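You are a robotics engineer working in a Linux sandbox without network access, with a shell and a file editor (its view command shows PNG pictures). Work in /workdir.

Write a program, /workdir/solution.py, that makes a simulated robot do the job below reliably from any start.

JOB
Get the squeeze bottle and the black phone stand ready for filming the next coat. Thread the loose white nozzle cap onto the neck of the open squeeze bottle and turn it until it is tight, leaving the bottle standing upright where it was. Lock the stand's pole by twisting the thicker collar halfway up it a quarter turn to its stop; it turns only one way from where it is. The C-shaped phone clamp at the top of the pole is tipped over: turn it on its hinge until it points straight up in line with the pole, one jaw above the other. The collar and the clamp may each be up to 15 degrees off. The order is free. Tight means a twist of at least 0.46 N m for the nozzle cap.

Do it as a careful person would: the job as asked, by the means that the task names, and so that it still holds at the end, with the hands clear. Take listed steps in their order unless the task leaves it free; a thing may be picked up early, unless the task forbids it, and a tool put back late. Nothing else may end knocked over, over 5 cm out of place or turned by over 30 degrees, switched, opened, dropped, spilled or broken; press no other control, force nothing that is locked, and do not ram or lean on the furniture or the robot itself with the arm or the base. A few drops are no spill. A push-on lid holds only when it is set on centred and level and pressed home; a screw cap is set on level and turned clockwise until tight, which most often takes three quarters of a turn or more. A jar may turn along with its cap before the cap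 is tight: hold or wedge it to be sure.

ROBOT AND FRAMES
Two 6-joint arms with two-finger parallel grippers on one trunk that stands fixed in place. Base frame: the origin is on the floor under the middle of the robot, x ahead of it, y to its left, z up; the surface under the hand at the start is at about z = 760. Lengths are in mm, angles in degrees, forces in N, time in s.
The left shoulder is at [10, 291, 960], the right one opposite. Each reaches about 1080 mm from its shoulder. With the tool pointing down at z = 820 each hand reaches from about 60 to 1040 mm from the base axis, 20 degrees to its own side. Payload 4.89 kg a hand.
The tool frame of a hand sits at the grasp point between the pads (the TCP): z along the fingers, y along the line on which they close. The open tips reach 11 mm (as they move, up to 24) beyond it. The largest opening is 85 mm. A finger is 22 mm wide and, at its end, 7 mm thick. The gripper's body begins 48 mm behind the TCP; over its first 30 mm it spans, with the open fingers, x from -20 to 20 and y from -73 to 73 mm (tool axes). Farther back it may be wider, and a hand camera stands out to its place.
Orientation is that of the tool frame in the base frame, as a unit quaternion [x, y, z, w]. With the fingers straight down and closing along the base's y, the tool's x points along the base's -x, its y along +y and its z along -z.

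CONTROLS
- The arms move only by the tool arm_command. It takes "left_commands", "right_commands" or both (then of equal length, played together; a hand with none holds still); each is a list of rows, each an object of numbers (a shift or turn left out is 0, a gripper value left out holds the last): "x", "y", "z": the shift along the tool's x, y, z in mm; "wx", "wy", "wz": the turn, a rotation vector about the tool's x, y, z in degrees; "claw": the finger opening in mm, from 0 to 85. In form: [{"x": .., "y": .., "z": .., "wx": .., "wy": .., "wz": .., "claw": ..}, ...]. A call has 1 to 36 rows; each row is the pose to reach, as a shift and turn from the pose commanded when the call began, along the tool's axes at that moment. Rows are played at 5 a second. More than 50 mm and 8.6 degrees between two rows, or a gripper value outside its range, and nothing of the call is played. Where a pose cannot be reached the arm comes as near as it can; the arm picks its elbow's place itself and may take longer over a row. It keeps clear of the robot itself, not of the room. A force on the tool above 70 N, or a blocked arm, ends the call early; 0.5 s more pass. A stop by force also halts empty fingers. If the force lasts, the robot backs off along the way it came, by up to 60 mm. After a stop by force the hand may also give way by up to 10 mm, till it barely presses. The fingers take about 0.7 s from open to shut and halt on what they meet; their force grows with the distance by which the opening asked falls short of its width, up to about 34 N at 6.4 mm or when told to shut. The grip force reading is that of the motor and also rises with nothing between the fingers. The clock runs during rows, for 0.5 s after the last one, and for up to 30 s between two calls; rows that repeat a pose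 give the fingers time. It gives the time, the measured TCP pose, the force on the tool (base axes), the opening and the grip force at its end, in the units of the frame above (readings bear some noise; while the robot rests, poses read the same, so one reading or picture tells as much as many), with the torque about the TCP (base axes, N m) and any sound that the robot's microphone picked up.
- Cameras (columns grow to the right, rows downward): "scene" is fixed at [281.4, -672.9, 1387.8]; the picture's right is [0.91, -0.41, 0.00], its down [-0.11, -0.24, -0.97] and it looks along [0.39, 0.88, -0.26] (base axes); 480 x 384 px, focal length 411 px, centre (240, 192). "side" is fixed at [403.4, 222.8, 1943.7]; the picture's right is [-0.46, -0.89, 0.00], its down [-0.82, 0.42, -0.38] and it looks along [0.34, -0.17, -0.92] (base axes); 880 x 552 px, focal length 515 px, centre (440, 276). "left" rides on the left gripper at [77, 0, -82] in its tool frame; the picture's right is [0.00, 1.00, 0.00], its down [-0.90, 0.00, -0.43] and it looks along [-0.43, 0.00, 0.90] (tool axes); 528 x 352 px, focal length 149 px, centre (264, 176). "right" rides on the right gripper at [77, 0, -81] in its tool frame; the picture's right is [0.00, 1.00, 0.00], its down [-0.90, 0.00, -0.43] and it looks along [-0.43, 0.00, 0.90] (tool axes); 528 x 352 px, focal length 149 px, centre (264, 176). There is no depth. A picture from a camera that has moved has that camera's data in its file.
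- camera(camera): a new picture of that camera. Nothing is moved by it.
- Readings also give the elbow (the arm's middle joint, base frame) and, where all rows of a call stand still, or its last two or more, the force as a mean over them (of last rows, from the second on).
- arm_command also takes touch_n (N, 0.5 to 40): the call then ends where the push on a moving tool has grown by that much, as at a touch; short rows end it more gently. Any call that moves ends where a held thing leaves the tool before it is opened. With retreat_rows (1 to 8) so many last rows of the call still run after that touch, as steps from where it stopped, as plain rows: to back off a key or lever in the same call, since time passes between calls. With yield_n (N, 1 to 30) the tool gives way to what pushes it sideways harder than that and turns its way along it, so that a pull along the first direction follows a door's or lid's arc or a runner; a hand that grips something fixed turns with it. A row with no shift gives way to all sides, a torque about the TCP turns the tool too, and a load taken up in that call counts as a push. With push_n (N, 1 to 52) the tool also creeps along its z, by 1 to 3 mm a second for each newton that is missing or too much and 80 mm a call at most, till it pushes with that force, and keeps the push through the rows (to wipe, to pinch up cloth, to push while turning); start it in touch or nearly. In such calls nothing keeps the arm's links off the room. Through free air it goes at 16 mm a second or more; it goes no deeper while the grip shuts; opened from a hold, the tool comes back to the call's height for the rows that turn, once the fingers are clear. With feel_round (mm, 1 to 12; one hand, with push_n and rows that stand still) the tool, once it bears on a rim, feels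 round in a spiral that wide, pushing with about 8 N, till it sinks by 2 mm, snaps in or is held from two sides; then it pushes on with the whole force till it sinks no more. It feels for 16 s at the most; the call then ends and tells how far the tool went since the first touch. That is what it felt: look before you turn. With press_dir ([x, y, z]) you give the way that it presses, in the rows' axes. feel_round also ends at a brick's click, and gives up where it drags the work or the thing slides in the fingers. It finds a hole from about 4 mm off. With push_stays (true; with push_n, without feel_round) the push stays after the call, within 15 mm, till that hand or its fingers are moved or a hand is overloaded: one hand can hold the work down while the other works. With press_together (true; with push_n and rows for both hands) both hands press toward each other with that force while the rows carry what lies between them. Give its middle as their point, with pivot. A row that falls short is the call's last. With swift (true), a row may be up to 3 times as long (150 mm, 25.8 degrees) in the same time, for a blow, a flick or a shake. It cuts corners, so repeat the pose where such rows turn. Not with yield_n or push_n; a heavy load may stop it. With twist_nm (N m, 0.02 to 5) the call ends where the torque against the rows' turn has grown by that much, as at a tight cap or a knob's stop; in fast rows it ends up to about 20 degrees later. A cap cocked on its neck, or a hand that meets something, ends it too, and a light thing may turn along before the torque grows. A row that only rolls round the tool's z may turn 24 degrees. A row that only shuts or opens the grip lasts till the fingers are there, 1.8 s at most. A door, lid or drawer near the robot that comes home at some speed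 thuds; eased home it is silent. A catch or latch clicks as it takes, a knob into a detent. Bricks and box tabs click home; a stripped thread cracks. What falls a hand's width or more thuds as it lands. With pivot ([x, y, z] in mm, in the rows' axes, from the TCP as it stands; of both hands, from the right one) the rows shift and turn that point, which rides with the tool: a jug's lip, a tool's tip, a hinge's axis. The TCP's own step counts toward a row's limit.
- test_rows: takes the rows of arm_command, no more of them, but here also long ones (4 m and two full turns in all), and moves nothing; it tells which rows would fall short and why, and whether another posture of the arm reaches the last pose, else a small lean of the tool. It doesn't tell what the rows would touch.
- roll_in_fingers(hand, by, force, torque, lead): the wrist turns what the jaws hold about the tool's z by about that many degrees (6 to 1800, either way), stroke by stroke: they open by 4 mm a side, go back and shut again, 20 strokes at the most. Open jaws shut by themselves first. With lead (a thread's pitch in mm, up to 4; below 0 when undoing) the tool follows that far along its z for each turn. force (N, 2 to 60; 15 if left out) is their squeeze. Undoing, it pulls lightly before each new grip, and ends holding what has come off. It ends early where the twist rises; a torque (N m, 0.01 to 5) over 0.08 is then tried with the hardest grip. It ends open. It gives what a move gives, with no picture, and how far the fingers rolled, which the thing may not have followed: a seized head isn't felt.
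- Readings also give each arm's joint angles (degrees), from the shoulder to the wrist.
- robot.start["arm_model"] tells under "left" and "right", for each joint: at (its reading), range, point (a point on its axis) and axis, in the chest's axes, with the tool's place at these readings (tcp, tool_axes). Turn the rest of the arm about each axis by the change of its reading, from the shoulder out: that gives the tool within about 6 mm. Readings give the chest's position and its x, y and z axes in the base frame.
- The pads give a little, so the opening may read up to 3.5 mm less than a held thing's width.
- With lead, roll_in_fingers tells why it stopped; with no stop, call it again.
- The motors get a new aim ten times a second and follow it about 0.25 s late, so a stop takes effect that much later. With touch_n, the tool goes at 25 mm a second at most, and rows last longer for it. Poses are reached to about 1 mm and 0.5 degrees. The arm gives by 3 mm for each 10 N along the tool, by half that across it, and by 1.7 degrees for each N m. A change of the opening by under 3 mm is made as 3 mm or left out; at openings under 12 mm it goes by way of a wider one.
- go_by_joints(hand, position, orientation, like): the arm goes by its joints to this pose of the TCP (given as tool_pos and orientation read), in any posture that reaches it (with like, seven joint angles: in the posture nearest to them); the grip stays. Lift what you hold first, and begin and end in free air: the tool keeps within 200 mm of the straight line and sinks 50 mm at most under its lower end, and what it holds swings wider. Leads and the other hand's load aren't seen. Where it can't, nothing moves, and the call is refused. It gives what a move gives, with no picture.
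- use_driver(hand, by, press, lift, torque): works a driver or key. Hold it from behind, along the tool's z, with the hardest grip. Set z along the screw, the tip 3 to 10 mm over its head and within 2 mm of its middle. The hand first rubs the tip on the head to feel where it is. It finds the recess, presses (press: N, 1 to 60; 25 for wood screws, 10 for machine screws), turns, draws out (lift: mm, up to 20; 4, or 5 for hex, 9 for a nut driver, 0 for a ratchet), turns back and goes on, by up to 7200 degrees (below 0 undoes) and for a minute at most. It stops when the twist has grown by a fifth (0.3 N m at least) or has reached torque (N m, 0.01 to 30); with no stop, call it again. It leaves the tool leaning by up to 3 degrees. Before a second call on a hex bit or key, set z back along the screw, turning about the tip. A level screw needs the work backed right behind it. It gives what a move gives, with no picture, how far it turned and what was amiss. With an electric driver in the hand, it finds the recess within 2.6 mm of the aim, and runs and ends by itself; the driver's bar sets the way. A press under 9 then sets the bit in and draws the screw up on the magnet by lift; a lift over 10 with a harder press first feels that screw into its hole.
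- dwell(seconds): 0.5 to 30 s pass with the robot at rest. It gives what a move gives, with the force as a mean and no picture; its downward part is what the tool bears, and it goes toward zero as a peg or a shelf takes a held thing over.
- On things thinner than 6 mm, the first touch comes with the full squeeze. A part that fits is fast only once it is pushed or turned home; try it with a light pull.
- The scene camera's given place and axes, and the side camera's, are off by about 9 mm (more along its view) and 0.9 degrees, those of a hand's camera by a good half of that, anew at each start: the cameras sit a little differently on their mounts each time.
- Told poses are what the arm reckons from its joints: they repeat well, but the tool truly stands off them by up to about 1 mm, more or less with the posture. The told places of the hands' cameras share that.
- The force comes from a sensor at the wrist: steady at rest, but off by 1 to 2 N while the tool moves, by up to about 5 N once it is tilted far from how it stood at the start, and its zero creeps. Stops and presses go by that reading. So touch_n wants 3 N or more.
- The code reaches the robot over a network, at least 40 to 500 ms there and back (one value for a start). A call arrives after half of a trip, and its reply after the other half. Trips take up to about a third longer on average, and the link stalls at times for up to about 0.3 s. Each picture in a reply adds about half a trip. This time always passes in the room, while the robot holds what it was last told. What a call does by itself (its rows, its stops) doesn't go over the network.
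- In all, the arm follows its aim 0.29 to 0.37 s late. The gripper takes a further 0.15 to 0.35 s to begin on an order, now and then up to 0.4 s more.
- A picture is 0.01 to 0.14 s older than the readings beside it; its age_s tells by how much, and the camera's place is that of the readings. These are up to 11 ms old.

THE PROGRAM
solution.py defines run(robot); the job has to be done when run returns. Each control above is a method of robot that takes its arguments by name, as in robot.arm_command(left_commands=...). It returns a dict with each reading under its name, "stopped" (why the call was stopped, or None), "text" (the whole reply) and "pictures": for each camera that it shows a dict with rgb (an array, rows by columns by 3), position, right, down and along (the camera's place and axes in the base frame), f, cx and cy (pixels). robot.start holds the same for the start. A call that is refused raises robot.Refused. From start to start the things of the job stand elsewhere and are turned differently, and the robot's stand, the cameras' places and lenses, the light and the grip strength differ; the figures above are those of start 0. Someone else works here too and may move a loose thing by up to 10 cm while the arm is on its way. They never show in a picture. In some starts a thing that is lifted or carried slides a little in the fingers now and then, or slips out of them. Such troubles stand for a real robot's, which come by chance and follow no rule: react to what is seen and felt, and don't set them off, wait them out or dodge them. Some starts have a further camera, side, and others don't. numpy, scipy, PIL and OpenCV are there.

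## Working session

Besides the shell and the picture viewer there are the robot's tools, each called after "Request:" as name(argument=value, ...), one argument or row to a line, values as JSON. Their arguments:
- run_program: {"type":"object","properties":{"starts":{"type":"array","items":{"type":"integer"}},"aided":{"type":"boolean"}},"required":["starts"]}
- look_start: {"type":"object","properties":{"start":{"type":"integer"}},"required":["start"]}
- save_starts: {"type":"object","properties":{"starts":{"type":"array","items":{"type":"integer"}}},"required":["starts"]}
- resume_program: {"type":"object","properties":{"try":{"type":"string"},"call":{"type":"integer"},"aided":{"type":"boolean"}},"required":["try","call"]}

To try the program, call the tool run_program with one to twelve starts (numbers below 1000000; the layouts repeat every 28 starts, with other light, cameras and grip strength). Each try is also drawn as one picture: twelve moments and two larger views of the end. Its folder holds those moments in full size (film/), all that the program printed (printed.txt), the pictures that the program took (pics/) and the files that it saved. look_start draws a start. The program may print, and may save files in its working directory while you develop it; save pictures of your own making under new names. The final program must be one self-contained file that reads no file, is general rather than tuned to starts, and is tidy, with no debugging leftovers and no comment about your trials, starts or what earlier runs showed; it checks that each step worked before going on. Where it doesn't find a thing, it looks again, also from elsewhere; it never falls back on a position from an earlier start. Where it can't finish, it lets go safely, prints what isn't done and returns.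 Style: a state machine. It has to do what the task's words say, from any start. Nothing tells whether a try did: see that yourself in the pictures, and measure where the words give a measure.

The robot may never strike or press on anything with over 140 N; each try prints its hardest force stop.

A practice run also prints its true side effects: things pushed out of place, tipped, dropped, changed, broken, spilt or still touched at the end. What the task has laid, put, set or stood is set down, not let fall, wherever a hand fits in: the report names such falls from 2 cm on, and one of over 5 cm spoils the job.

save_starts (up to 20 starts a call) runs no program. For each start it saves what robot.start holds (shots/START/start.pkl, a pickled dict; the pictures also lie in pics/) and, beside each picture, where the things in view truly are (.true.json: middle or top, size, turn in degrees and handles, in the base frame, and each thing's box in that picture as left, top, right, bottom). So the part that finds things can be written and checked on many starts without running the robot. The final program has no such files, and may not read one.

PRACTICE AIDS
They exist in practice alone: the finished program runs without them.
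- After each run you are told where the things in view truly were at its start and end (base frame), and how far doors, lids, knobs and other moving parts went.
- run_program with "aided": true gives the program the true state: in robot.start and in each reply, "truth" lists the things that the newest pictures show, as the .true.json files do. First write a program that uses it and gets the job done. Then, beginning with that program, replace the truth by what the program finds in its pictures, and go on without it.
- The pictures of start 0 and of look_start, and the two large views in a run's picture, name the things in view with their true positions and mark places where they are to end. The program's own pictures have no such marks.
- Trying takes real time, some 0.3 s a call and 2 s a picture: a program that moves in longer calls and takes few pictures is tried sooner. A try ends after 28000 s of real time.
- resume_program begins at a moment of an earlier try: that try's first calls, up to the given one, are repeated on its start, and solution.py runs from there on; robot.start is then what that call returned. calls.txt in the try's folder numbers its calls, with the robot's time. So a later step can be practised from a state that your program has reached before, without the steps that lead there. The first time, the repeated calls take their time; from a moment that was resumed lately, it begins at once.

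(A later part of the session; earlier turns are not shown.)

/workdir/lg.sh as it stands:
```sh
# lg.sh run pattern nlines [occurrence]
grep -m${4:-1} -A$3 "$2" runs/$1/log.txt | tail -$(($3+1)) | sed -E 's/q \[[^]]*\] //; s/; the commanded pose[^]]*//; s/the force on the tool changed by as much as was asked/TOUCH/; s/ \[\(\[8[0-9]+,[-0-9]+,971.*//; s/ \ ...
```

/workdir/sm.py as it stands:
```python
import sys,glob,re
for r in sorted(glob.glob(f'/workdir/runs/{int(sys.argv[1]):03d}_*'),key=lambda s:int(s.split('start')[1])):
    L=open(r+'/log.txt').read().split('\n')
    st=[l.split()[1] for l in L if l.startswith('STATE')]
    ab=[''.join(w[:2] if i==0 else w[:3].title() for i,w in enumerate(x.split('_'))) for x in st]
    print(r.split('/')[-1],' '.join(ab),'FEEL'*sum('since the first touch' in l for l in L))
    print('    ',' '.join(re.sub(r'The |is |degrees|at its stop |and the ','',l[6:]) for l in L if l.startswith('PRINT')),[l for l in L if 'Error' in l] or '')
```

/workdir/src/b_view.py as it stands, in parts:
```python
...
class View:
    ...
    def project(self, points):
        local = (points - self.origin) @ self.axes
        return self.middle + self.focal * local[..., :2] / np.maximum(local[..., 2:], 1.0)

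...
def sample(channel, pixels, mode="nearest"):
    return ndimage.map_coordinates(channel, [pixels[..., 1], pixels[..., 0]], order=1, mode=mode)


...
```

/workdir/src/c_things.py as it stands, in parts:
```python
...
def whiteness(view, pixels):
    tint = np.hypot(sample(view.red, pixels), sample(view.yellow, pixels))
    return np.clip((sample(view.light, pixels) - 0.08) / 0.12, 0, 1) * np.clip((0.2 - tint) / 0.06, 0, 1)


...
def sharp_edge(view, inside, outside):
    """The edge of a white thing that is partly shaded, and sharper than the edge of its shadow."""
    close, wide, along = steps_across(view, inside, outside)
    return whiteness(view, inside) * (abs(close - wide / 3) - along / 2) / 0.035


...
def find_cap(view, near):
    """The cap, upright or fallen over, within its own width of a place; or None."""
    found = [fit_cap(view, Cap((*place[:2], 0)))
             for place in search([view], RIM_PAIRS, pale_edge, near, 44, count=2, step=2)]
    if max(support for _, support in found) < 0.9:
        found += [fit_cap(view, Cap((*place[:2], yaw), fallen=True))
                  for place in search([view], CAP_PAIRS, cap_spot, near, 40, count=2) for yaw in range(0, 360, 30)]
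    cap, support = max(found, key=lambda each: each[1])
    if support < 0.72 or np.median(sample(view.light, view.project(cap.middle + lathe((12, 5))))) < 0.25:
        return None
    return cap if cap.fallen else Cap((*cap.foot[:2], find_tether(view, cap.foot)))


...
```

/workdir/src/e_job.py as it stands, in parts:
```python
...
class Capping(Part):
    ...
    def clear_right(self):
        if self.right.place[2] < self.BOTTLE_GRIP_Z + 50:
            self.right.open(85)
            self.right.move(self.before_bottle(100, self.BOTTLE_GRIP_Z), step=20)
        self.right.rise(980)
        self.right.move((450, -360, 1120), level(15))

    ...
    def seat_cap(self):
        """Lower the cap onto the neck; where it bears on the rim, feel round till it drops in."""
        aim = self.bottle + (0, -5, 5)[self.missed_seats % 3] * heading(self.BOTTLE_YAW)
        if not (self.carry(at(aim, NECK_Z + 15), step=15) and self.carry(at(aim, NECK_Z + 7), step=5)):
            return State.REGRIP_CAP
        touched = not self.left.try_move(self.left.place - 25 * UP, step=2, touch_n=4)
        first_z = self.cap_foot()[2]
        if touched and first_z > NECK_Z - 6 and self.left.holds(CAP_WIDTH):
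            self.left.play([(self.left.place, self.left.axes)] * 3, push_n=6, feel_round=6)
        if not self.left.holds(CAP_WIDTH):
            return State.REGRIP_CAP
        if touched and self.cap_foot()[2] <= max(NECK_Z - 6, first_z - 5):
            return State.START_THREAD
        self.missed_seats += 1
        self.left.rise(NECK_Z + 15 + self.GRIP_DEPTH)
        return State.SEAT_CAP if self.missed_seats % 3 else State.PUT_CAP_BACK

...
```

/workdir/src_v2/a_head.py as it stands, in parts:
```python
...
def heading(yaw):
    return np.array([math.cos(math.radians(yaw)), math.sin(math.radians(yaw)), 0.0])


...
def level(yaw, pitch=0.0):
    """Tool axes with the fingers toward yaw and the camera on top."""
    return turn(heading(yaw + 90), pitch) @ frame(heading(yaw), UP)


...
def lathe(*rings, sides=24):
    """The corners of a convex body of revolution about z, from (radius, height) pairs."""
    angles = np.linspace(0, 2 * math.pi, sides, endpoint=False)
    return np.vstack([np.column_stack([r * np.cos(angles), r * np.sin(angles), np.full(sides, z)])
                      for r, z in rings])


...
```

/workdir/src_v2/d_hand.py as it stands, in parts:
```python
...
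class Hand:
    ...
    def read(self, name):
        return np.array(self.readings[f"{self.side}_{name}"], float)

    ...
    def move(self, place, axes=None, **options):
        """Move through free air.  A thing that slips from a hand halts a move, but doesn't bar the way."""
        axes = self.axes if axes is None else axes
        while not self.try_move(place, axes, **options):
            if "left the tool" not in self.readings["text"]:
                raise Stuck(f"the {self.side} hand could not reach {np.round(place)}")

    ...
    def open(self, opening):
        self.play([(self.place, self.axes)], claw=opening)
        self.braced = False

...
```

Request:
run_program(
  starts=[0,1,5,10,20],
  aided=true,
)

```text
start 0: the program ran to its end; ended at 249 s after 115 calls; force stops 0; side effects: none; picture: runs/017_start0/film.png
truly, at the start (base frame, mm): squeeze bottle middle [606.0, 199.0, 842.0], turned -114.0 degrees; stand twist clutch middle [862.0, 53.0, 971.0], turned to 90.0 degrees (shut 0.0, open 90.0); phone holder middle [880.0, 64.0, 1189.0], turned to 80.0 degrees (shut 0.0, open 80.0)
truly, at the end (base frame, mm): squeeze bottle middle [608.0, 198.0, 842.0], turned -116.0 degrees; stand twist clutch middle [862.0, 53.0, 971.0], turned to 90.0 degrees (shut 0.0, open 90.0); phone holder middle [880.0, 64.0, 1189.0], turned to 80.0 degrees (shut 0.0, open 80.0); bottle tip cap middle [610.0, 225.0, 944.0], turned to 73.1 degrees (shut 0.0, open 100.0); nozzle cap middle [608.0, 198.0, 935.0], turned -81.0 degrees; clear cup lid middle [713.0, 283.0, 933.0], turned -90.0 degrees; crumpled paper scrap middle [701.0, 249.0, 888.0], turned -118.0 degrees; crumpled paper scrap middle [685.0, 290.0, 891.0],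 turned -54.0 degrees; crumpled paper scrap middle [726.0, 251.0, 889.0], turned -29.0 degrees; crumpled paper scrap middle [714.0, 247.0, 875.0], turned 99.0 degrees; crumpled paper scrap middle [701.0, 305.0, 892.0], turned 116.0 degrees; crumpled paper scrap middle [742.0, 267.0, 888.0], turned -20.0 degrees; crumpled paper scrap middle [714.0, 281.0, 869.0], turned 163.0 degrees; crumpled paper scrap middle [736.0, 256.0, 874.0], turned 176.0 degrees; crumpled paper scrap middle [725.0, 308.0, 888.0], turned -142.0 degrees; crumpled paper scrap middle [702.0, 288.0, 857.0], turned -169.0 degrees
truly, parts that move: stand twist clutch turns from 0 (shut) to 90 (open) degrees: 90 at the start, 90 to 90 on the way, 90 at the end; phone holder turns from 0 (shut) to 80 (open) degrees: 80 at the start, 80 to 80 on the way, 80 at the end; bottle tip cap turns from 0 (shut) to 100 (open) degrees: 72 at the start, 72 to 73.1 on the way, 73.1 at the end; left turner arm turns from 0 (shut) to 360 (open) degrees: 0 at the start, 0 to 0 on the way, 0 at the end; right turner arm turns from 0 (shut) to 360 (open) degrees: -0 at the start, -0 to -0 on the way, -0 at the end; stand pole slides from 0 (shut) to 130 (open) mm: 0.1 at the start, 0.1 to 0.1 on the way, 0.1 at the end; work lamp head turns from 0 (shut) to 45 (open) degrees: 0 at the start, 0 to 0 on the way, 0 at the end
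mode ('tilt', 8)
The cap is tight: 0.70 N m after 354 degrees.

start 1: the program ran to its end; ended at 172 s after 83 calls; force stops 0; side effects: none; picture: runs/017_start1/film.png
truly, at the start (base frame, mm): squeeze bottle middle [581.0, 129.0, 842.0], turned -158.0 degrees; stand twist clutch middle [862.0, 53.0, 971.0], turned to 90.0 degrees (shut 0.0, open 90.0); phone holder middle [880.0, 64.0, 1189.0], turned to 80.0 degrees (shut 0.0, open 80.0)
truly, at the end (base frame, mm): squeeze bottle middle [582.0, 129.0, 842.0], turned -159.0 degrees; stand twist clutch middle [862.0, 53.0, 971.0], turned to 90.0 degrees (shut 0.0, open 90.0); phone holder middle [880.0, 64.0, 1189.0], turned to 80.0 degrees (shut 0.0, open 80.0); bottle tip cap middle [580.0, 101.0, 944.0], turned to 72.7 degrees (shut 0.0, open 100.0); nozzle cap middle [582.0, 129.0, 935.0], turned 100.0 degrees; crumpled paper scrap middle [682.0, 269.0, 891.0], turned -8.0 degrees; crumpled paper scrap middle [701.0, 249.0, 888.0], turned -118.0 degrees; clear cup lid middle [713.0, 283.0, 933.0], turned -90.0 degrees; crumpled paper scrap middle [726.0, 251.0, 889.0], turned -29.0 degrees; crumpled paper scrap middle [685.0, 290.0, 891.0], turned -54.0 degrees; crumpled paper scrap middle [736.0, 256.0, 874.0], turned 176.0 degrees; crumpled paper scrap middle [701.0, 305.0, 892.0], turned 116.0 degrees; crumpled paper scrap middle [691.0, 302.0, 878.0], turned -167.0 degrees; crumpled paper scrap middle [742.0, 267.0, 888.0], turned -20.0 degrees; crumpled paper scrap middle [714.0, 281.0, 869.0], turned 163.0 degrees; crumpled paper scrap middle [702.0, 288.0, 857.0], turned -169.0 degrees
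truly, parts that move: stand twist clutch turns from 0 (shut) to 90 (open) degrees: 90 at the start, 90 to 90 on the way, 90 at the end; phone holder turns from 0 (shut) to 80 (open) degrees: 80 at the start, 80 to 80 on the way, 80 at the end; bottle tip cap turns from 0 (shut) to 100 (open) degrees: 72 at the start, 72 to 72.7 on the way, 72.7 at the end; left turner arm turns from 0 (shut) to 360 (open) degrees: 0 at the start, 0 to 0 on the way, 0 at the end; right turner arm turns from 0 (shut) to 360 (open) degrees: -0 at the start, -0 to -0 on the way, -0 at the end; stand pole slides from 0 (shut) to 130 (open) mm: 0.1 at the start, 0.1 to 0.1 on the way, 0.1 at the end; work lamp head turns from 0 (shut) to 45 (open) degrees: 0 at the start, 0 to 0 on the way, 0 at the end
mode ('tilt', -16)
The cap is tight: 0.75 N m after 533 degrees.

start 5: the program ran to its end; ended at 360 s after 165 calls; force stops 0; side effects: squeeze bottle/cap tipped; picture: runs/017_start5/film.png
truly, at the start (base frame, mm): squeeze bottle middle [573.0, 254.0, 842.0], turned -173.0 degrees; stand twist clutch middle [862.0, 53.0, 971.0], turned to 90.0 degrees (shut 0.0, open 90.0); phone holder middle [880.0, 64.0, 1189.0], turned to 80.0 degrees (shut 0.0, open 80.0)
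truly, at the end (base frame, mm): squeeze bottle middle [573.0, 256.0, 842.0], turned -173.0 degrees; stand twist clutch middle [862.0, 53.0, 971.0], turned to 90.0 degrees (shut 0.0, open 90.0); phone holder middle [880.0, 64.0, 1189.0], turned to 80.0 degrees (shut 0.0, open 80.0); crumpled paper scrap middle [685.0, 290.0, 891.0], turned -53.0 degrees; clear cup lid middle [713.0, 283.0, 933.0], turned -90.0 degrees; crumpled paper scrap middle [701.0, 305.0, 892.0], turned 116.0 degrees; crumpled paper scrap middle [701.0, 249.0, 888.0], turned -118.0 degrees; tumbler middle [570.0, -369.0, 858.0], turned -83.0 degrees; crumpled paper scrap middle [711.0, 311.0, 877.0], turned 102.0 degrees; crumpled paper scrap middle [714.0, 247.0, 875.0], turned 99.0 degrees; crumpled paper scrap middle [702.0, 288.0, 857.0], turned -169.0 degrees; crumpled paper scrap middle [725.0, 308.0, 888.0], turned -142.0 degrees; crumpled paper scrap middle [726.0, 250.0, 889.0], turned -28.0 degrees; crumpled paper scrap middle [714.0, 281.0, 869.0], turned 163.0 degrees; crumpled paper scrap middle [710.0, 273.0, 849.0], turned 135.0 degrees; crumpled paper scrap middle [742.0, 267.0, 888.0], turned -20.0 degrees
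truly, parts that move: stand twist clutch turns from 0 (shut) to 90 (open) degrees: 90 at the start, 90 to 90 on the way, 90 at the end; phone holder turns from 0 (shut) to 80 (open) degrees: 80 at the start, 80 to 80 on the way, 80 at the end; bottle tip cap turns from 0 (shut) to 100 (open) degrees: 72 at the start, 72 to 72.4 on the way, 72.4 at the end; left turner arm turns from 0 (shut) to 360 (open) degrees: 0 at the start, 0 to 0 on the way, 0 at the end; right turner arm turns from 0 (shut) to 360 (open) degrees: -0 at the start, -0 to -0 on the way, -0 at the end; stand pole slides from 0 (shut) to 130 (open) mm: 0.1 at the start, 0.1 to 0.1 on the way, 0.1 at the end; work lamp head turns from 0 (shut) to 45 (open) degrees: 0 at the start, 0 to 0 on the way, 0 at the end
mode ('drop', 42)
Not done: the nozzle cap is not known to be tight on the upright bottle (FIND_CAP: the left hand could not reach [ 470.  290. 1000.]).

start 10: the program ran to its end; ended at 298 s after 143 calls; force stops 0; side effects: squeeze bottle/cap tipped; picture: runs/017_start10/film.png
truly, at the start (base frame, mm): squeeze bottle middle [593.0, 96.0, 842.0], turned 119.0 degrees; stand twist clutch middle [862.0, 53.0, 971.0], turned to 90.0 degrees (shut 0.0, open 90.0); phone holder middle [880.0, 64.0, 1189.0], turned to 80.0 degrees (shut 0.0, open 80.0)
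truly, at the end (base frame, mm): squeeze bottle middle [592.0, 96.0, 842.0], turned 118.0 degrees; stand twist clutch middle [862.0, 53.0, 971.0], turned to 90.0 degrees (shut 0.0, open 90.0); phone holder middle [880.0, 64.0, 1189.0], turned to 80.0 degrees (shut 0.0, open 80.0); crumpled paper scrap middle [682.0, 269.0, 891.0], turned -8.0 degrees; crumpled paper scrap middle [685.0, 290.0, 891.0], turned -54.0 degrees; clear cup lid middle [713.0, 283.0, 933.0], turned -90.0 degrees; crumpled paper scrap middle [691.0, 302.0, 878.0], turned -167.0 degrees; crumpled paper scrap middle [701.0, 305.0, 892.0], turned 116.0 degrees; crumpled paper scrap middle [701.0, 249.0, 888.0], turned -118.0 degrees; tumbler middle [570.0, -369.0, 858.0], turned -83.0 degrees; crumpled paper scrap middle [711.0, 311.0, 877.0], turned 101.0 degrees; crumpled paper scrap middle [702.0, 288.0, 857.0], turned -169.0 degrees; crumpled paper scrap middle [725.0, 308.0, 888.0], turned -142.0 degrees; crumpled paper scrap middle [714.0, 281.0, 869.0], turned 163.0 degrees; crumpled paper scrap middle [726.0, 251.0, 889.0], turned -29.0 degrees; crumpled paper scrap middle [710.0, 273.0, 849.0], turned 134.0 degrees
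truly, parts that move: stand twist clutch turns from 0 (shut) to 90 (open) degrees: 90 at the start, 90 to 90 on the way, 90 at the end; phone holder turns from 0 (shut) to 80 (open) degrees: 80 at the start, 80 to 80 on the way, 80 at the end; bottle tip cap turns from 0 (shut) to 100 (open) degrees: 72 at the start, 72 to 72.7 on the way, 72.6 at the end; left turner arm turns from 0 (shut) to 360 (open) degrees: 0 at the start, 0 to 0 on the way, 0 at the end; right turner arm turns from 0 (shut) to 360 (open) degrees: -0 at the start, -0 to -0 on the way, -0 at the end; stand pole slides from 0 (shut) to 130 (open) mm: 0.1 at the start, 0.1 to 0.1 on the way, 0.1 at the end; work lamp head turns from 0 (shut) to 45 (open) degrees: 0 at the start, 0 to 0 on the way, 0 at the end
mode ('drop', 10)
Not done: the nozzle cap is not known to be tight on the upright bottle (FIND_CAP: the left hand could not reach [ 470.  290. 1000.]).

start 20: the program ran to its end; ended at 305 s after 126 calls; force stops 0; side effects: squeeze bottle/cap tipped; picture: runs/017_start20/film.png
truly, at the start (base frame, mm): squeeze bottle middle [663.0, 128.0, 842.0], turned -116.0 degrees; stand twist clutch middle [862.0, 53.0, 971.0], turned to 90.0 degrees (shut 0.0, open 90.0); phone holder middle [880.0, 64.0, 1189.0], turned to 80.0 degrees (shut 0.0, open 80.0)
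truly, at the end (base frame, mm): squeeze bottle middle [665.0, 126.0, 842.0], turned -118.0 degrees; stand twist clutch middle [862.0, 53.0, 971.0], turned to 90.0 degrees (shut 0.0, open 90.0); phone holder middle [880.0, 64.0, 1189.0], turned to 80.0 degrees (shut 0.0, open 80.0); crumpled paper scrap middle [682.0, 269.0, 891.0], turned -8.0 degrees; crumpled paper scrap middle [685.0, 290.0, 891.0], turned -54.0 degrees; clear cup lid middle [713.0, 283.0, 933.0], turned -90.0 degrees; crumpled paper scrap middle [682.0, 279.0, 876.0], turned -133.0 degrees; crumpled paper scrap middle [689.0, 259.0, 878.0], turned -124.0 degrees; crumpled paper scrap middle [701.0, 249.0, 888.0], turned -118.0 degrees; tumbler middle [570.0, -369.0, 858.0], turned -83.0 degrees; crumpled paper scrap middle [714.0, 247.0, 875.0], turned 99.0 degrees; crumpled paper scrap middle [702.0, 288.0, 857.0], turned -169.0 degrees; crumpled paper scrap middle [726.0, 251.0, 889.0], turned -29.0 degrees; crumpled paper scrap middle [714.0, 281.0, 869.0], turned 163.0 degrees; crumpled paper scrap middle [710.0, 273.0, 849.0], turned 134.0 degrees; left turner arm middle [552.0, -221.0, 858.0], turned to 0.0 degrees (shut 0.0, open 360.0)
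truly, parts that move: stand twist clutch turns from 0 (shut) to 90 (open) degrees: 90 at the start, 90 to 90 on the way, 90 at the end; phone holder turns from 0 (shut) to 80 (open) degrees: 80 at the start, 80 to 80 on the way, 80 at the end; bottle tip cap turns from 0 (shut) to 100 (open) degrees: 72 at the start, 72 to 72.8 on the way, 72.8 at the end; left turner arm turns from 0 (shut) to 360 (open) degrees: 0 at the start, 0 to 0 on the way, 0 at the end; right turner arm turns from 0 (shut) to 360 (open) degrees: -0 at the start, -0 to -0 on the way, -0 at the end; stand pole slides from 0 (shut) to 130 (open) mm: 0.1 at the start, 0.1 to 0.1 on the way, 0.1 at the end; work lamp head turns from 0 (shut) to 45 (open) degrees: 0 at the start, 0 to 0 on the way, 0 at the end
mode ('shift', 7)
Not done: the nozzle cap is not known to be tight on the upright bottle (FIND_CAP: the left hand could not reach [ 470.  290. 1000.]).
```

```bash
cd /workdir && python sm.py 17 | grep start; for s in 5 10; do echo == $s; W=200 sh lg.sh 017_start$s "STATE DROP" 20; done; echo; W=220 sh lg.sh 017_start20 "STATE seat_cap" 40
```

```text
017_start0 fiBot fiCap viCap odPic caCap hoBot seCap stThr puCapBac viCap piCap caCap hoBot seCap stThr reCap scCap tiCap reBot 
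017_start1 fiBot fiCap viCap odPic caCap hoBot seCap stThr reCap scCap reCap scCap tiCap reBot FEEL
017_start5 fiBot fiCap viCap piCap caCap hoBot DR seCap reCap fiCap viCap feCap viCap fiCap viCap fiCap viCap fiCap viCap fiCap 
017_start10 fiBot fiCap viCap piCap caCap hoBot DR seCap reCap stThr puCapBac fiCap viCap fiCap viCap fiCap viCap fiCap 
017_start20 fiBot fiCap viCap odPic caCap hoBot seCap seCap seCap puCapBac fiCap viCap fiCap viCap fiCap FEELFEELFEEL
== 5
STATE DROP
   49 l 111.3 [573.6,257.1,989.9] F [0.2,-0.6,0.1] T [0.09,0.04,0.01] w 48.0 0.0 | o [1,1.4,2] -0.06 59.5 ['heard: thud']
   50 l 113.1 [573.6,257.1,989.9] F [0.3,-0.6,-0.2] T [0.09,0.06,0] w 0.0 23.4 | o [0.8,1.6,1.9] -0.1 59.5 
STATE seat_cap
STATE regrip_cap
   51 l 115.2 [573.6,257.1,989.9] F [0.5,-0.6,-0.1] T [0.09,0.08,0.01] w 56.4 0.0 | o [1.2,1.5,2] -0.09 59.5 
   52 l 116.6 [573.8,257.2,984.9] F [0.6,-0.8,-0.2] T [0.1,0.12,0] w 56.4 0.1 | o [1,1.7,2] -0.12 59.5 
   53 l 120.1 [574,256.4,939.5] F [0.4,-0.7,0.2] T [0.1,0.08,0.02] w 56.4 0.1 | o [1.5,1.6,2.1] -0.05 59.5 
   54 l 122.5 [573.1,256.5,939.3] F [-0.7,0.2,1.8] T [0,0.47,-0.08] w 36.8 31.1 | o [-0.3,0.5,2.5] 0.04 59.5 
   55 l 124.4 [573,256.5,939.3] F [0.2,-0.8,0.3] T [0.14,0.05,0.01] w 56.4 0.1 | o [0.9,0.8,2.3] -0.05 59.5 
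STATE find_cap
   56 l 126.3 [573.3,256.4,990.1] F [0.9,0,-1.1] T [0,0.16,0] w 56.4 0.1 | o [0.7,1.3,1.9] -0.12 59.5 
   57 l 127.8 [573.3,256.4,990.1] F [1.1,-0.1,-1.2] T [0.03,0.17,0] w 85.2 0.0 | o [0.6,1.2,2.1] -0.11 59.5 
   58 l 131.5 [573.7,256.5,990.1] F [-0.2,-0.4,-0.2] T [0.08,-0.01,0] w 85.2 0.1 | o [0.8,0.9,1.9] -0.06 59.5 
   59 r 133.3 [572.1,255.8,850.4] F [0.2,1.4,2.3] T [-0.06,0.37,-0.15] w 85.2 0.1 | o [-0.3,-0.2,-0.2] 0.0 85.2 
   60 r 136.0 [488,206.6,850.1] F [0.6,1.7,2] T [-0.01,0.36,-0.16] w 85.2 0.0 | o [-0.3,-0.5,-0.2] 0.0 85.2 
   61 r 138.7 [488.1,206.6,980.1] F [1.1,1.8,1.8] T [-0.01,0.31,-0.12] w 85.2 0.1 | o [-0.3,-0.4,-0.3] 0.0 85.2 
   62 r 144.2 [450.4,-359.3,1120] F [0.9,1.6,2.1] T [0.05,0.39,-0.19] w 85.2 0.0 | o [-0.3,-0.3,-0.3] 0.01 85.2 
   63 l 146.2 [469.3,289.6,1000] F [0.2,-0.7,-0.9] T [0.09,0.04,0] w 85.2 0.0 | o [1.1,1.4,2] -0.15 85.2 
PIC 19_l_find_cap [([659,306,784],-9,156),([573,256,842],-173,0)]
   65 l 149.9 [630.2,239.9,1000.4] F [0.2,-0.3,-0.3] T [0.06,0.04,0.01] w 85.2 0.0 | o [0.7,1.7,2.1] -0.19 85.2 
== 10
STATE DROP
   49 l 102.0 [593.9,97.5,957.8] F [-0.9,-0.2,0.6] T [0.04,-0.13,0] w 47.9 0.1 | o [-2.1,-2.8,1.6] 0.09 60.4 
   50 l 103.6 [593.9,97.3,959.4] F [-2.5,0.5,5.2] T [0.04,0.07,-0.02] w 28.5 23.6 | o [0.8,-2.2,1.4] 0.08 60.4 
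STATE seat_cap
STATE regrip_cap
   51 l 105.8 [593.8,97.3,959.6] F [-0.1,0.1,0.6] T [-0.01,-0.02,-0.02] w 55.9 0.1 | o [-2.2,-3,1.2] 0.1 60.4 
   52 l 107.4 [594.5,97.8,987.6] F [-0.5,-0.2,-0.4] T [0.03,-0.08,-0.01] w 55.9 0.0 | o [-1.9,-2.7,1.4] 0.09 60.4 
   53 l 108.8 [594.6,97.9,985.6] F [-0.4,-0.2,-0.2] T [0.03,-0.06,0] w 55.9 0.0 | o [-2,-2.9,1.5] 0.11 60.4 
   54 l 112.1 [594.8,96.7,939.6] F [0,0.3,1.1] T [-0.04,-0.01,0] w 55.9 0.0 | o [-2,-2.7,1.6] 0.08 60.4 
   55 l 114.5 [595.2,96.8,939.9] F [0.3,0.3,2.9] T [-0.02,-0.13,0] w 44.5 24.0 | o [-2.9,-2.4,1.8] 0.05 60.4 
STATE start_thread
   56 l 123.3 [594.2,96.4,940.3] F [-6.3,-0.5,5] T [0.07,0.08,0.07] w 44.5 23.3 | o [3.1,-1.6,1.9] 0.09 60.4 
   57 l 126.1 [594.4,96.3,946.4] F [-3.6,-0.1,-0.8] T [-0.14,-0.04,-0.02] w 44.5 23.2 | o [1.4,-1.4,1.9] 0.13 60.4 
   58 l 132.0 [596.8,95.7,947.8] F [-0.2,0.3,-0.1] T [0.03,-0.06,-0.01] w 43.7 23.0 | o [-1.5,-3.3,3.3] 0.1 60.4 
   59 l 134.8 [596.4,96,956.7] F [-0.3,-0.1,0.3] T [0.01,-0.05,0] w 43.7 22.8 | o [-1.4,-2.9,2.9] 0.1 60.4 
STATE put_cap_back
   60 l 136.4 [596.2,95.9,988.5] F [-0.1,-0.3,0.3] T [0.04,-0.02,-0.03] w 43.7 22.6 | o [-1.3,-2.9,2.7] 0.1 60.4 
   61 r 138.0 [600.2,100.7,849.8] F [-1.8,-2.7,1.5] T [-0.05,0.15,0.1] w 85.1 0.0 | o [-0.3,0,0.3] -0.02 43.7 
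   62 r 140.5 [508.2,47.6,850.7] F [-2,-2.4,1.5] T [-0.02,0.15,0.05] w 85.1 0.1 | o [0,-0.1,0.3] -0.02 43.7 
   63 r 143.1 [507,47.7,980.2] F [-1.7,-2.6,1.1] T [0,0.09,0.09] w 85.1 0.1 | o [-0.2,-0.2,0.3] -0.03 43.7 
   64 r 147.6 [450.2,-359.4,1118.9] F [-0.6,-3,1.9] T [-0.01,0.24,0.23] w 85.1 0.0 | o [0.1,0.4,0.4] -0.02 43.7 

STATE seat_cap
   54 l 114.5 [666,127.3,962.3] F [0,-0.4,0.3] T [0.07,0.01,0.01] w 42.1 26.2 | o [-0.1,-2.6,0.7] 0.48 60.5 
   55 l 116.1 [665.6,127.9,954.6] F [0.5,-0.5,0.3] T [0.06,0.07,0.02] w 42.1 25.9 | o [-0.4,-2.6,1.1] 0.45 60.5 
   56 l 118.5 [665.6,127.9,949.2] F [-0.2,0,0.6] T [0.01,-0.04,0.03] w 42.1 25.8 | o [-0.3,-2,1] 0.42 60.5 ["@ 7: TOUCH]
   57 l 136.1 [671.7,126.8,948.8] F [-0.4,1.9,5.4] T [0.06,0.11,-0.03] w 42.1 25.8 | o [0,-2.2,0.6] 0.36 60.5 ['the left tool went since the first touch: [6.1,-0.9,-0.1]']
   58 l 137.6 [671.4,126.7,959.7] F [0,-0.3,-0.5] T [0.05,0.02,-0.03] w 42.1 26.0 | o [0.3,-2.4,0.3] 0.42 60.5 
STATE seat_cap
   59 l 139.0 [661.5,124.6,962.6] F [0.2,-0.3,-0.5] T [0.04,0.03,0.01] w 42.1 26.1 | o [0.4,-1.9,0.5] 0.37 60.5 
   60 l 140.9 [661.1,125.4,954.8] F [0.4,-0.2,0.2] T [0.03,0.06,0.01] w 42.1 25.9 | o [0.2,-2.4,0] 0.42 60.5 
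   61 l 143.1 [661.2,125.5,949.1] F [-0.1,-0.1,1.2] T [0.02,-0.01,0.01] w 42.1 25.9 | o [0.3,-2.3,0.5] 0.42 60.5 ["@ 7: TOUCH]
   62 l 160.7 [664.7,121.9,948.9] F [-1.2,2.4,7.1] T [0.01,0.13,-0.04] w 42.1 25.5 | o [1.3,-3.8,0.3] 0.46 60.0 ['the left tool went since the first touch: [3.8,-3.4,0.1]']
   63 l 162.2 [665.1,121,960] F [0.4,-0.2,-0.6] T [0.05,0.05,-0.01] w 42.1 25.7 | o [0.4,-2,0.1] 0.41 60.0 
STATE seat_cap
   64 l 163.7 [669.6,130.4,962.7] F [0,-0.5,-0.2] T [0.06,0.01,-0.01] w 42.1 26.0 | o [-0.2,-1.5,0.4] 0.33 60.0 
   65 l 165.5 [670.1,129.4,954.3] F [-0.3,-0.1,0.4] T [0.02,-0.03,0.03] w 42.1 25.3 | o [-0.3,-1.5,0.7] 0.34 60.0 
   66 l 167.8 [670,129.5,949.6] F [-0.4,-0.7,1.1] T [0.1,0.01,0.02] w 42.1 25.4 | o [-0.7,-1.9,0.3] 0.33 60.0 ["@ 7: TOUCH]
   67 l 185.4 [668.4,123.5,948.8] F [2.1,-0.5,5.7] T [-0.01,0.07,0.02] w 42.1 26.4 | o [-2.3,-2.1,0.6] 0.36 60.0 ['the left tool went since the first touch: [-1.6,-5.7,-0.3]']
   68 l 186.9 [668,124.3,959.6] F [-0.1,-0.2,-0.5] T [0.06,-0.01,-0.02] w 42.1 26.2 | o [-0.2,-2.5,0.8] 0.39 60.0 
STATE put_cap_back
   69 l 188.5 [667.5,124.2,989.4] F [0.6,0.1,-0.3] T [-0.01,0.1,-0.01] w 42.1 26.0 | o [-0.4,-2.6,0.8] 0.38 60.0 
   70 r 190.2 [665.4,127.1,850.4] F [0.2,-2.5,1] T [-0.12,0.14,0.43] w 85.1 0.1 | o [0.3,-0.3,-0.3] -0.02 42.1 
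   71 r 192.8 [578.9,78,850] F [0.3,-1.7,0.2] T [-0.05,0.04,0.34] w 85.1 0.1 | o [0.4,-0.2,-0.3] -0.01 42.1 
   72 r 195.5 [579.1,78.2,979.7] F [0.7,-1.7,0.2] T [-0.07,0.03,0.36] w 85.1 0.2 | o [0.3,-0.5,-0.3] 0.0 42.1 
   73 r 200.3 [449.9,-360.4,1120] F [0.5,-2.3,1] T [-0.08,0.15,0.45] w 85.1 0.0 | o [0.4,-0.2,-0.3] -0.01 42.1 
   74 l 203.0 [452.9,49.2,990.8] F [-0.6,-0.2,-0.4] T [0.04,-0.04,0] w 0.0 14.9 | o [0.8,-2.5,1.1] 0.48 85.1 ['heard: thud','@ 10: the held thing left the tool]
STATE find_cap
   75 l 204.5 [452.6,49,990.7] F [-0.3,-0.3,-0.1] T [0.08,-0.02,0] w 85.1 0.0 | o [0.7,-2.5,1] 0.47 85.1 
   76 l 208.2 [452.4,49.1,990.7] F [0.7,-0.1,0.1] T [0.04,0.12,0] w 85.1 0.0 | o [0.8,-2.5,0.9] 0.48 85.1 
   77 r 209.6 [449.9,-360.4,1120.1] F [0.8,-2.1,0.8] T [-0.08,0.12,0.43] w 85.1 0.0 | o [0.7,-0.1,0] 0.0 85.1 
   78 l 212.7 [470.6,289.5,999.3] F [0.2,-0.4,0.4] T [0.07,0.02,0] w 85.1 0.1 | o [0.6,-2.8,0.8] 0.52 85.1 
PIC 20_l_find_cap [([664,133,989],-90,1),([665,126,842],-118,0)]
   80 l 215.8 [630,240.1,999.9] F [-1,0.2,0.4] T [-0.03,-0.12,0.01] w 85.1 0.0 | o [1,-2.6,1.5] 0.51 85.1 
PIC 21_l_find_cap [([664,133,989],-90,1),([665,126,842],-118,0)]
   82 l 219.5 [628.2,-0,1000.6] F [0.1,0.3,-0.2] T [-0.03,0.01,0] w 85.1 0.0 | o [0.8,-2.6,1.8] 0.5 85.1 
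PIC 22_l_find_cap [([664,133,989],-90,1),([665,126,842],-118,0)]
   84 l 223.0 [470.9,-130.7,999.3] F [0.2,0.3,0.1] T [-0.03,0.03,0] w 85.1 0.0 | o [0.6,-2.8,1.9] 0.52 85.1 
PIC 23_l_find_cap [([430,-72,774],26,118),([665,126,842],-118,0)]
   86 l 226.6 [470.3,80.1,1000.2] F [-0.1,-0.2,-0.2] T [0.03,-0.02,0] w 85.1 0.1 | o [0.9,-2.9,1.9] 0.55 85.1 
PIC 24_l_find_cap [([430,-72,774],26,118),([665,126,842],-118,0)]
STATE view_cap
   88 l 229.1 [470.3,79.9,1000.1] F [0,-0.1,0] T [0.01,0,0.01] w 85.1 0.1 | o [0.8,-2.8,1.8] 0.52 85.1 
```

```bash
cd /workdir && for s in 5 10 20; do echo == $s; sed -n '/STATE seat_cap/,$p' runs/017_start$s/log.txt | grep -B1 -A1 -E "PIC.*(view|fetch)_cap|left the tool" | grep -v '^--' | sed -E 's/ F \[.*\| o//; s/,\(\[[0-9]+,[0-9]+,842.*//' | cut -c1-130; tail -8 runs/017_start$s/log.txt | grep -B2 PRINT | cut -c1-330; done; python t11.py odd 17
```

```text
== 5
   75 l 171.6 [654.9,359.8,963.9] [0.9,0.8,2] -0.06 85.2 
PIC 24_l_view_cap [([659,306,784],-9,156)
FIND find_cap (array([656.4,297.1,782. ]),86,True)  [0.86,0.82,0.8,0.79] 0.8s
   83 l 195.0 [656,362.4,965.4] [0.5,1.3,2] -0.15 85.2 
PIC 25_l_view_cap [([659,306,784],-9,156)
FIND find_cap None  [0.82,0.81,0.76,0.74] 0.7s
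   88 l 204.4 [712.7,329.3,964.7] [0.7,1.2,2.8] -0.16 85.2 
PIC 26_l_view_cap [([659,306,784],-9,156)
FIND find_cap None  [0.83,0.79,0.75,0.72] 0.7s
   106 l 241.1 [676.6,394,965.8] [0.8,1.5,1.6] -0.15 85.2 
PIC 32_l_view_cap [([659,306,784],-9,155)
FIND find_cap None  [0.65,0.62,0.59,0.56] 0.7s
   111 l 250.5 [731.2,362.7,965.2] [1,1.3,2] -0.13 85.2 
PIC 33_l_view_cap [([659,306,784],-9,155)
FIND find_cap None  [0.62,0.52,0.51,0.47] 0.7s
   129 l 287.2 [624.9,425.6,965.3] [0.7,1.3,1.8] -0.14 85.2 
PIC 39_l_view_cap [([659,306,784],-9,155)
FIND find_cap None  [0.61,0.54,0.53,0.49] 0.7s
   134 l 296.7 [681.6,392,964.7] [0.8,0.8,2.4] -0.07 85.2 
PIC 40_l_view_cap [([659,306,784],-9,155)
FIND find_cap None  [0.54,0.53,0.52,0.46] 0.8s
   152 l 333.0 [291.5,-240,966.5] [0.9,1.5,2] -0.16 85.2 
PIC 46_l_view_cap [([659,306,784],-9,155)
FIND find_cap None  [0.03,0.01,0] 0.5s
   157 l 342.5 [334.4,-296.4,966.7] [10.5,-10.5,-0.6] 0.7 84.8 
PIC 47_l_view_cap [([659,306,784],-9,155)
FIND find_cap None  [0.08,0.07,0.06,0.05] 0.6s
   162 r 350.7 [451.6,-365.1,1122.1] F [1.6,-22.4,8.2] T [0.04,0.99,2.02] w 85.2 0.5 q [-63,-43,0,140,4,-9,-3] | o [-0.7,23.7,-6.3] 0.48 85.2 
   163 l 356.5 [478.2,280.2,1047.3] F [-0.2,-0.5,0] T [0.08,-0.03,0] w 85.2 0.1 q [3,-7,0,111,103,94,2] | o [0.4,1.4,1.9] -0.18 85.2 
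PRINT Not done: the nozzle cap is not known to be tight on the upright bottle (FIND_CAP: the left hand could not reach [ 470.  290. 1000.]).
== 10
   66 l 151.6 [450.8,50.2,990.1] [-1,-2.5,1.9] 0.14 85.1 
   67 l 153.8 [450.9,49.9,877.9] [-0.9,-2.5,1.7] 0.15 85.1 ['heard: thud','stopped in row 8 (left hand): the held thing left the t
STATE find_cap
   84 l 187.6 [394.9,-104.8,964.2] [-0.8,-2.4,1.8] 0.14 85.1 
PIC 24_l_view_cap [([390,-164,774],16,118)
FIND find_cap None  [0.48,0.46,0.44,0.43] 0.6s
   89 l 196.2 [450.8,-137.4,964.7] [-0.6,-3,1.8] 0.23 85.1 
PIC 25_l_view_cap [([390,-164,774],16,118)
FIND find_cap None  [0.58,0.55,0.54,0.53] 0.5s
   107 l 229.8 [369.3,-115,965.3] [-0.8,-2.9,1.9] 0.21 85.1 
PIC 31_l_view_cap [([390,-164,774],16,118)
FIND find_cap None  [0.55,0.52,0.5,0.49] 0.6s
   112 l 238.5 [426.3,-147.7,964.5] [-0.8,-3.1,2] 0.23 85.1 
PIC 32_l_view_cap [([390,-164,774],16,118)
FIND find_cap None  [0.6,0.55,0.5,0.48] 0.6s
   130 l 273.1 [292.5,-240.4,967.4] [-1,-3.4,2.2] 0.27 85.1 
PIC 38_l_view_cap [([390,-164,774],16,118)
FIND find_cap None  [0.03,0] 0.4s
   135 l 281.6 [334.3,-296.7,966.5] [8.4,-14.1,-0.6] 0.99 84.4 
PIC 39_l_view_cap [([390,-164,774],16,118)
FIND find_cap None  [0.03,0.01,0] 0.4s
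   140 r 288.9 [452.1,-365,1122.3] F [1.2,-25.4,9.4] T [0.12,0.89,2.29] w 85.1 0.7 q [-62,-43,0,140,2,-10,-4] | o [-2.5,22,-6.9] 0.36 85.1 
   141 l 294.4 [476.5,281.6,1046] F [-0.1,-0.5,0.2] T [0.08,-0.02,-0.01] w 85.1 0.0 q [3,-8,0,111,104,94,2] | o [-0.9,-3.7,2] 0.3 85.1 
PRINT Not done: the nozzle cap is not known to be tight on the upright bottle (FIND_CAP: the left hand could not reach [ 470.  290. 1000.]).
== 20
   73 r 200.3 [449.9,-360.4,1120] [0.4,-0.2,-0.3] -0.01 42.1 
   74 l 203.0 [452.9,49.2,990.8] [0.8,-2.5,1.1] 0.48 85.1 ['heard: thud','stopped in row 10 (left hand): the held thing left the t
STATE find_cap
   90 l 234.8 [434.5,-4.7,965] [0.9,-2.7,1.6] 0.52 85.1 
PIC 25_l_view_cap [([430,-72,774],26,118)
FIND find_cap None  [0.7,0.69,0.56,0.55] 0.5s
   95 l 243.9 [491.6,-37.2,965.6] [-0.1,-2.3,1.2] 0.42 85.1 
PIC 26_l_view_cap [([430,-72,774],26,118)
FIND find_cap None  [0.72,0.67,0.64,0.58] 0.5s
   113 l 279.2 [293.7,-240.5,965.4] [0.2,-2.3,1.5] 0.43 85.1 
PIC 32_l_view_cap [([430,-72,774],26,118)
FIND find_cap None  [0.09,0.08,0.07,0.06] 0.7s
   118 l 288.3 [335,-296.9,966.8] [9.9,-13.9,-2] 1.29 84.9 
PIC 33_l_view_cap [([430,-72,774],26,118)
FIND find_cap None  [0.13,0.11,0.1,0.09] 0.8s
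   123 r 296.4 [452.3,-365,1123.2] F [2.4,-25.3,9.3] T [0.12,0.83,2.42] w 85.1 0.0 q [-62,-42,0,139,2,-10,-4] | o [-2.6,22.7,-8.8] 0.47 85.1 
   124 l 302.1 [477.6,281.4,1048.3] F [-0.1,-0.5,0.3] T [0.08,-0.03,0.01] w 85.1 0.1 q [3,-8,0,111,103,94,2] | o [1.4,-2.6,1.7] 0.51 85.1 
PRINT Not done: the nozzle cap is not known to be tight on the upright bottle (FIND_CAP: the left hand could not reach [ 470.  290. 1000.]).
0 start10/24_l_view [ 390 -164] 118 d 8 -> None 0.41 0.48
1 start10/25_l_view [ 390 -164] 118 d 7 -> None 0.51 0.57
2 start10/31_l_view [ 390 -164] 118 d 26 -> None 0.41 0.53
3 start10/32_l_view [ 390 -164] 118 d 26 -> None 0.45 0.57
4 start10/38_l_view [ 390 -164] 118 d 172 -> None 0.0 0.0
5 start10/39_l_view [ 390 -164] 118 d 199 -> None 0.03 0.01
6 start20/25_l_view [430 -72] 118 d 5 -> None 0.45 0.69
7 start20/26_l_view [430 -72] 118 d 6 -> None 0.53 0.71
8 start20/32_l_view [430 -72] 118 d 270 -> None 0.07 0.08
9 start20/33_l_view [430 -72] 118 d 298 -> None 0.06 0.12
10 start5/24_l_view [659 306] 156 d 12 -> ([656, 297], 88, True) 0.51 0.83
11 start5/25_l_view [659 306] 156 d 9 -> ([656, 297], 70, True) 0.58 0.84
12 start5/26_l_view [659 306] 156 d 10 -> None 0.59 0.82
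13 start5/32_l_view [659 306] 155 d 29 -> None 0.62 0.59
14 start5/33_l_view [659 306] 155 d 29 -> None 0.36 0.59
15 start5/39_l_view [659 306] 155 d 64 -> None 0.42 0.55
16 start5/40_l_view [659 306] 155 d 63 -> None 0.39 0.55
17 start5/46_l_view [659 306] 155 d 713 -> None 0.03 0.01
18 start5/47_l_view [659 306] 155 d 740 -> None 0.05 0.06
good upright 0 [] fallen 0 []
```

View /workdir/v/a.png

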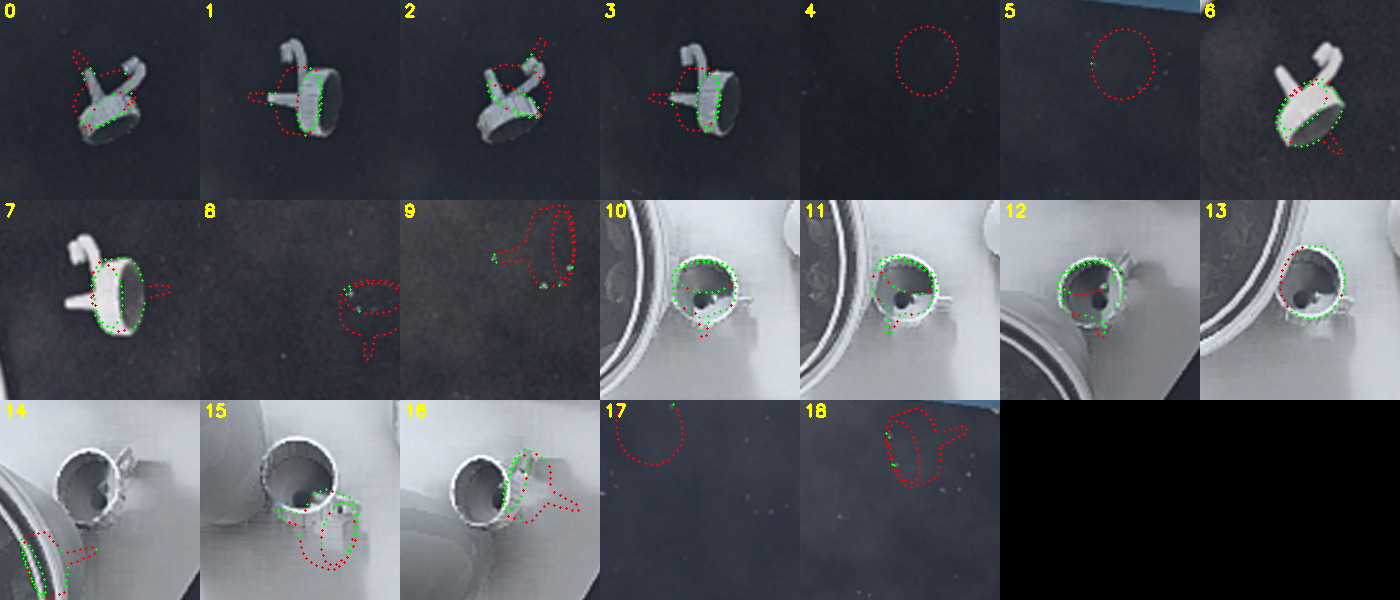

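```bash
cd /workdir && cat > ed.py <<'E'
class F:
    def __init__(s,p): s.p='/workdir/src/'+p;s.s=open(s.p).read()
    def rep(s,a,b):
        assert s.s.count(a)==1,(s.s.count(a),a)
        s.s=s.s.replace(a,b);open(s.p,'w').write(s.s)
E
python - <<'E'
from ed import F
f=F('c_things.py')
f.rep("return whiteness(view, inside) * (abs(close - wide / 3) - along / 2) / 0.035","return (abs(close - wide / 3) - along / 2) / 0.03")
f.rep('"""The edge of a white thing that is partly shaded, and sharper than the edge of its shadow."""','"""The edge of a partly shaded thing: lighter or darker than the ground, but sharper than a shadow."""')
f.rep('''    if support < 0.72 or np.median(sample(view.light, view.project(cap.middle + lathe((12, 5))))) < 0.25:
''','''    solid = view.project(cap.foot + 18 * cap.axes[:, 2] + lathe((6, 0)))
    if support < 0.72 or np.median(sample(view.light, solid)) < 0.2:
''')
f=F('e_job.py')
f.rep("self.right.move((450, -360, 1120), level(15))","self.right.move((500, -480, 1150), level(0))")
f.rep("(0, -5, 5)[self.missed_seats % 3] * heading(self.BOTTLE_YAW)","(0, -7, 7)[self.missed_seats % 3] * heading(self.STROKE_START - 20)")
E
python t11.py all 14 15 16 17
```

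```text
0 start20/10_l_view [450  50] 0 d 372 -> None 0.46 0.72
1 start20/12_l_view [450  50] 0 d 477 -> None 0.47 0.62
2 start20/13_l_view [450  50] 0 d 473 -> None 0.55 0.78
3 start20/15_l_view [450  50] 0 d 476 -> None 0.57 0.73
4 start20/16_l_view [450  50] 0 d 468 -> None 0.52 0.77
5 start20/18_l_view [450  50] 0 d 480 -> None 0.58 0.71
6 start20/19_l_view [450  50] 0 d 470 -> None 0.52 0.75
7 start20/21_l_view [450  50] 0 d 480 -> None 0.55 0.69
8 start20/22_l_view [450  50] 0 d 478 -> None 0.39 0.61
9 start20/23_l_view [450  50] 0 d 471 -> None 0.56 0.76
10 start0/48_l_view [679 187] 118 d 22 -> ([675, 175], 68, True) 0.61 0.83
11 start2/10_l_view [450  50] 0 d 1 -> ([450, 46], 78, False) 1.0 0
12 start7/27_l_fetch [355  66] 117 d 13 -> ([362, 55], 122, True) 0.82 0
13 start10/18_l_view [546  31] 0 d 1 -> ([546, 31], 75, False) 0.84 0.74
14 start10/20_l_fetch [546  31] 0 d 0 -> ([547, 31], 70, False) 0.82 0
15 start0/11_l_view [450  50] 0 d 62 -> None 0.35 0.66
16 start1/11_l_view [450  50] 0 d 70 -> None 0.18 0.55
17 start10/24_l_view [ 390 -164] 118 d 8 -> None 0.41 0.64
18 start10/25_l_view [ 390 -164] 118 d 7 -> None 0.51 0.67
19 start10/31_l_view [ 390 -164] 118 d 26 -> None 0.41 0.63
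20 start10/32_l_view [ 390 -164] 118 d 26 -> None 0.45 0.7
21 start10/38_l_view [ 390 -164] 118 d 172 -> None 0.0 0.12
22 start10/39_l_view [ 390 -164] 118 d 199 -> None 0.03 0.19
23 start20/12_l_view [450  50] 0 d 67 -> None 0.16 0.42
24 start20/25_l_view [430 -72] 118 d 5 -> ([425, -64], 126, True) 0.45 0.72
25 start20/26_l_view [430 -72] 118 d 6 -> None 0.53 0.62
26 start20/32_l_view [430 -72] 118 d 270 -> None 0.07 0.28
27 start20/33_l_view [430 -72] 118 d 298 -> None 0.06 0.38
28 start5/24_l_view [659 306] 156 d 12 -> ([653, 299], 38, True) 0.51 0.85
29 start5/25_l_view [659 306] 156 d 9 -> ([656, 296], 69, True) 0.58 0.85
30 start5/26_l_view [659 306] 156 d 10 -> ([657, 296], 54, True) 0.59 0.85
31 start5/32_l_view [659 306] 155 d 29 -> None 0.62 0.61
32 start5/33_l_view [659 306] 155 d 29 -> None 0.36 0.59
33 start5/39_l_view [659 306] 155 d 64 -> None 0.42 0.6
34 start5/40_l_view [659 306] 155 d 63 -> None 0.39 0.54
35 start5/46_l_view [659 306] 155 d 713 -> None 0.03 0.14
36 start5/47_l_view [659 306] 155 d 740 -> None 0.05 0.22
good upright 72 [0.88, 0.89, 0.89, 0.9, 0.9, 0.9, 0.9, 0.91] fallen 29 [0.87, 0.9, 0.9, 0.9, 0.9, 0.9, 0.9, 0.91]
```

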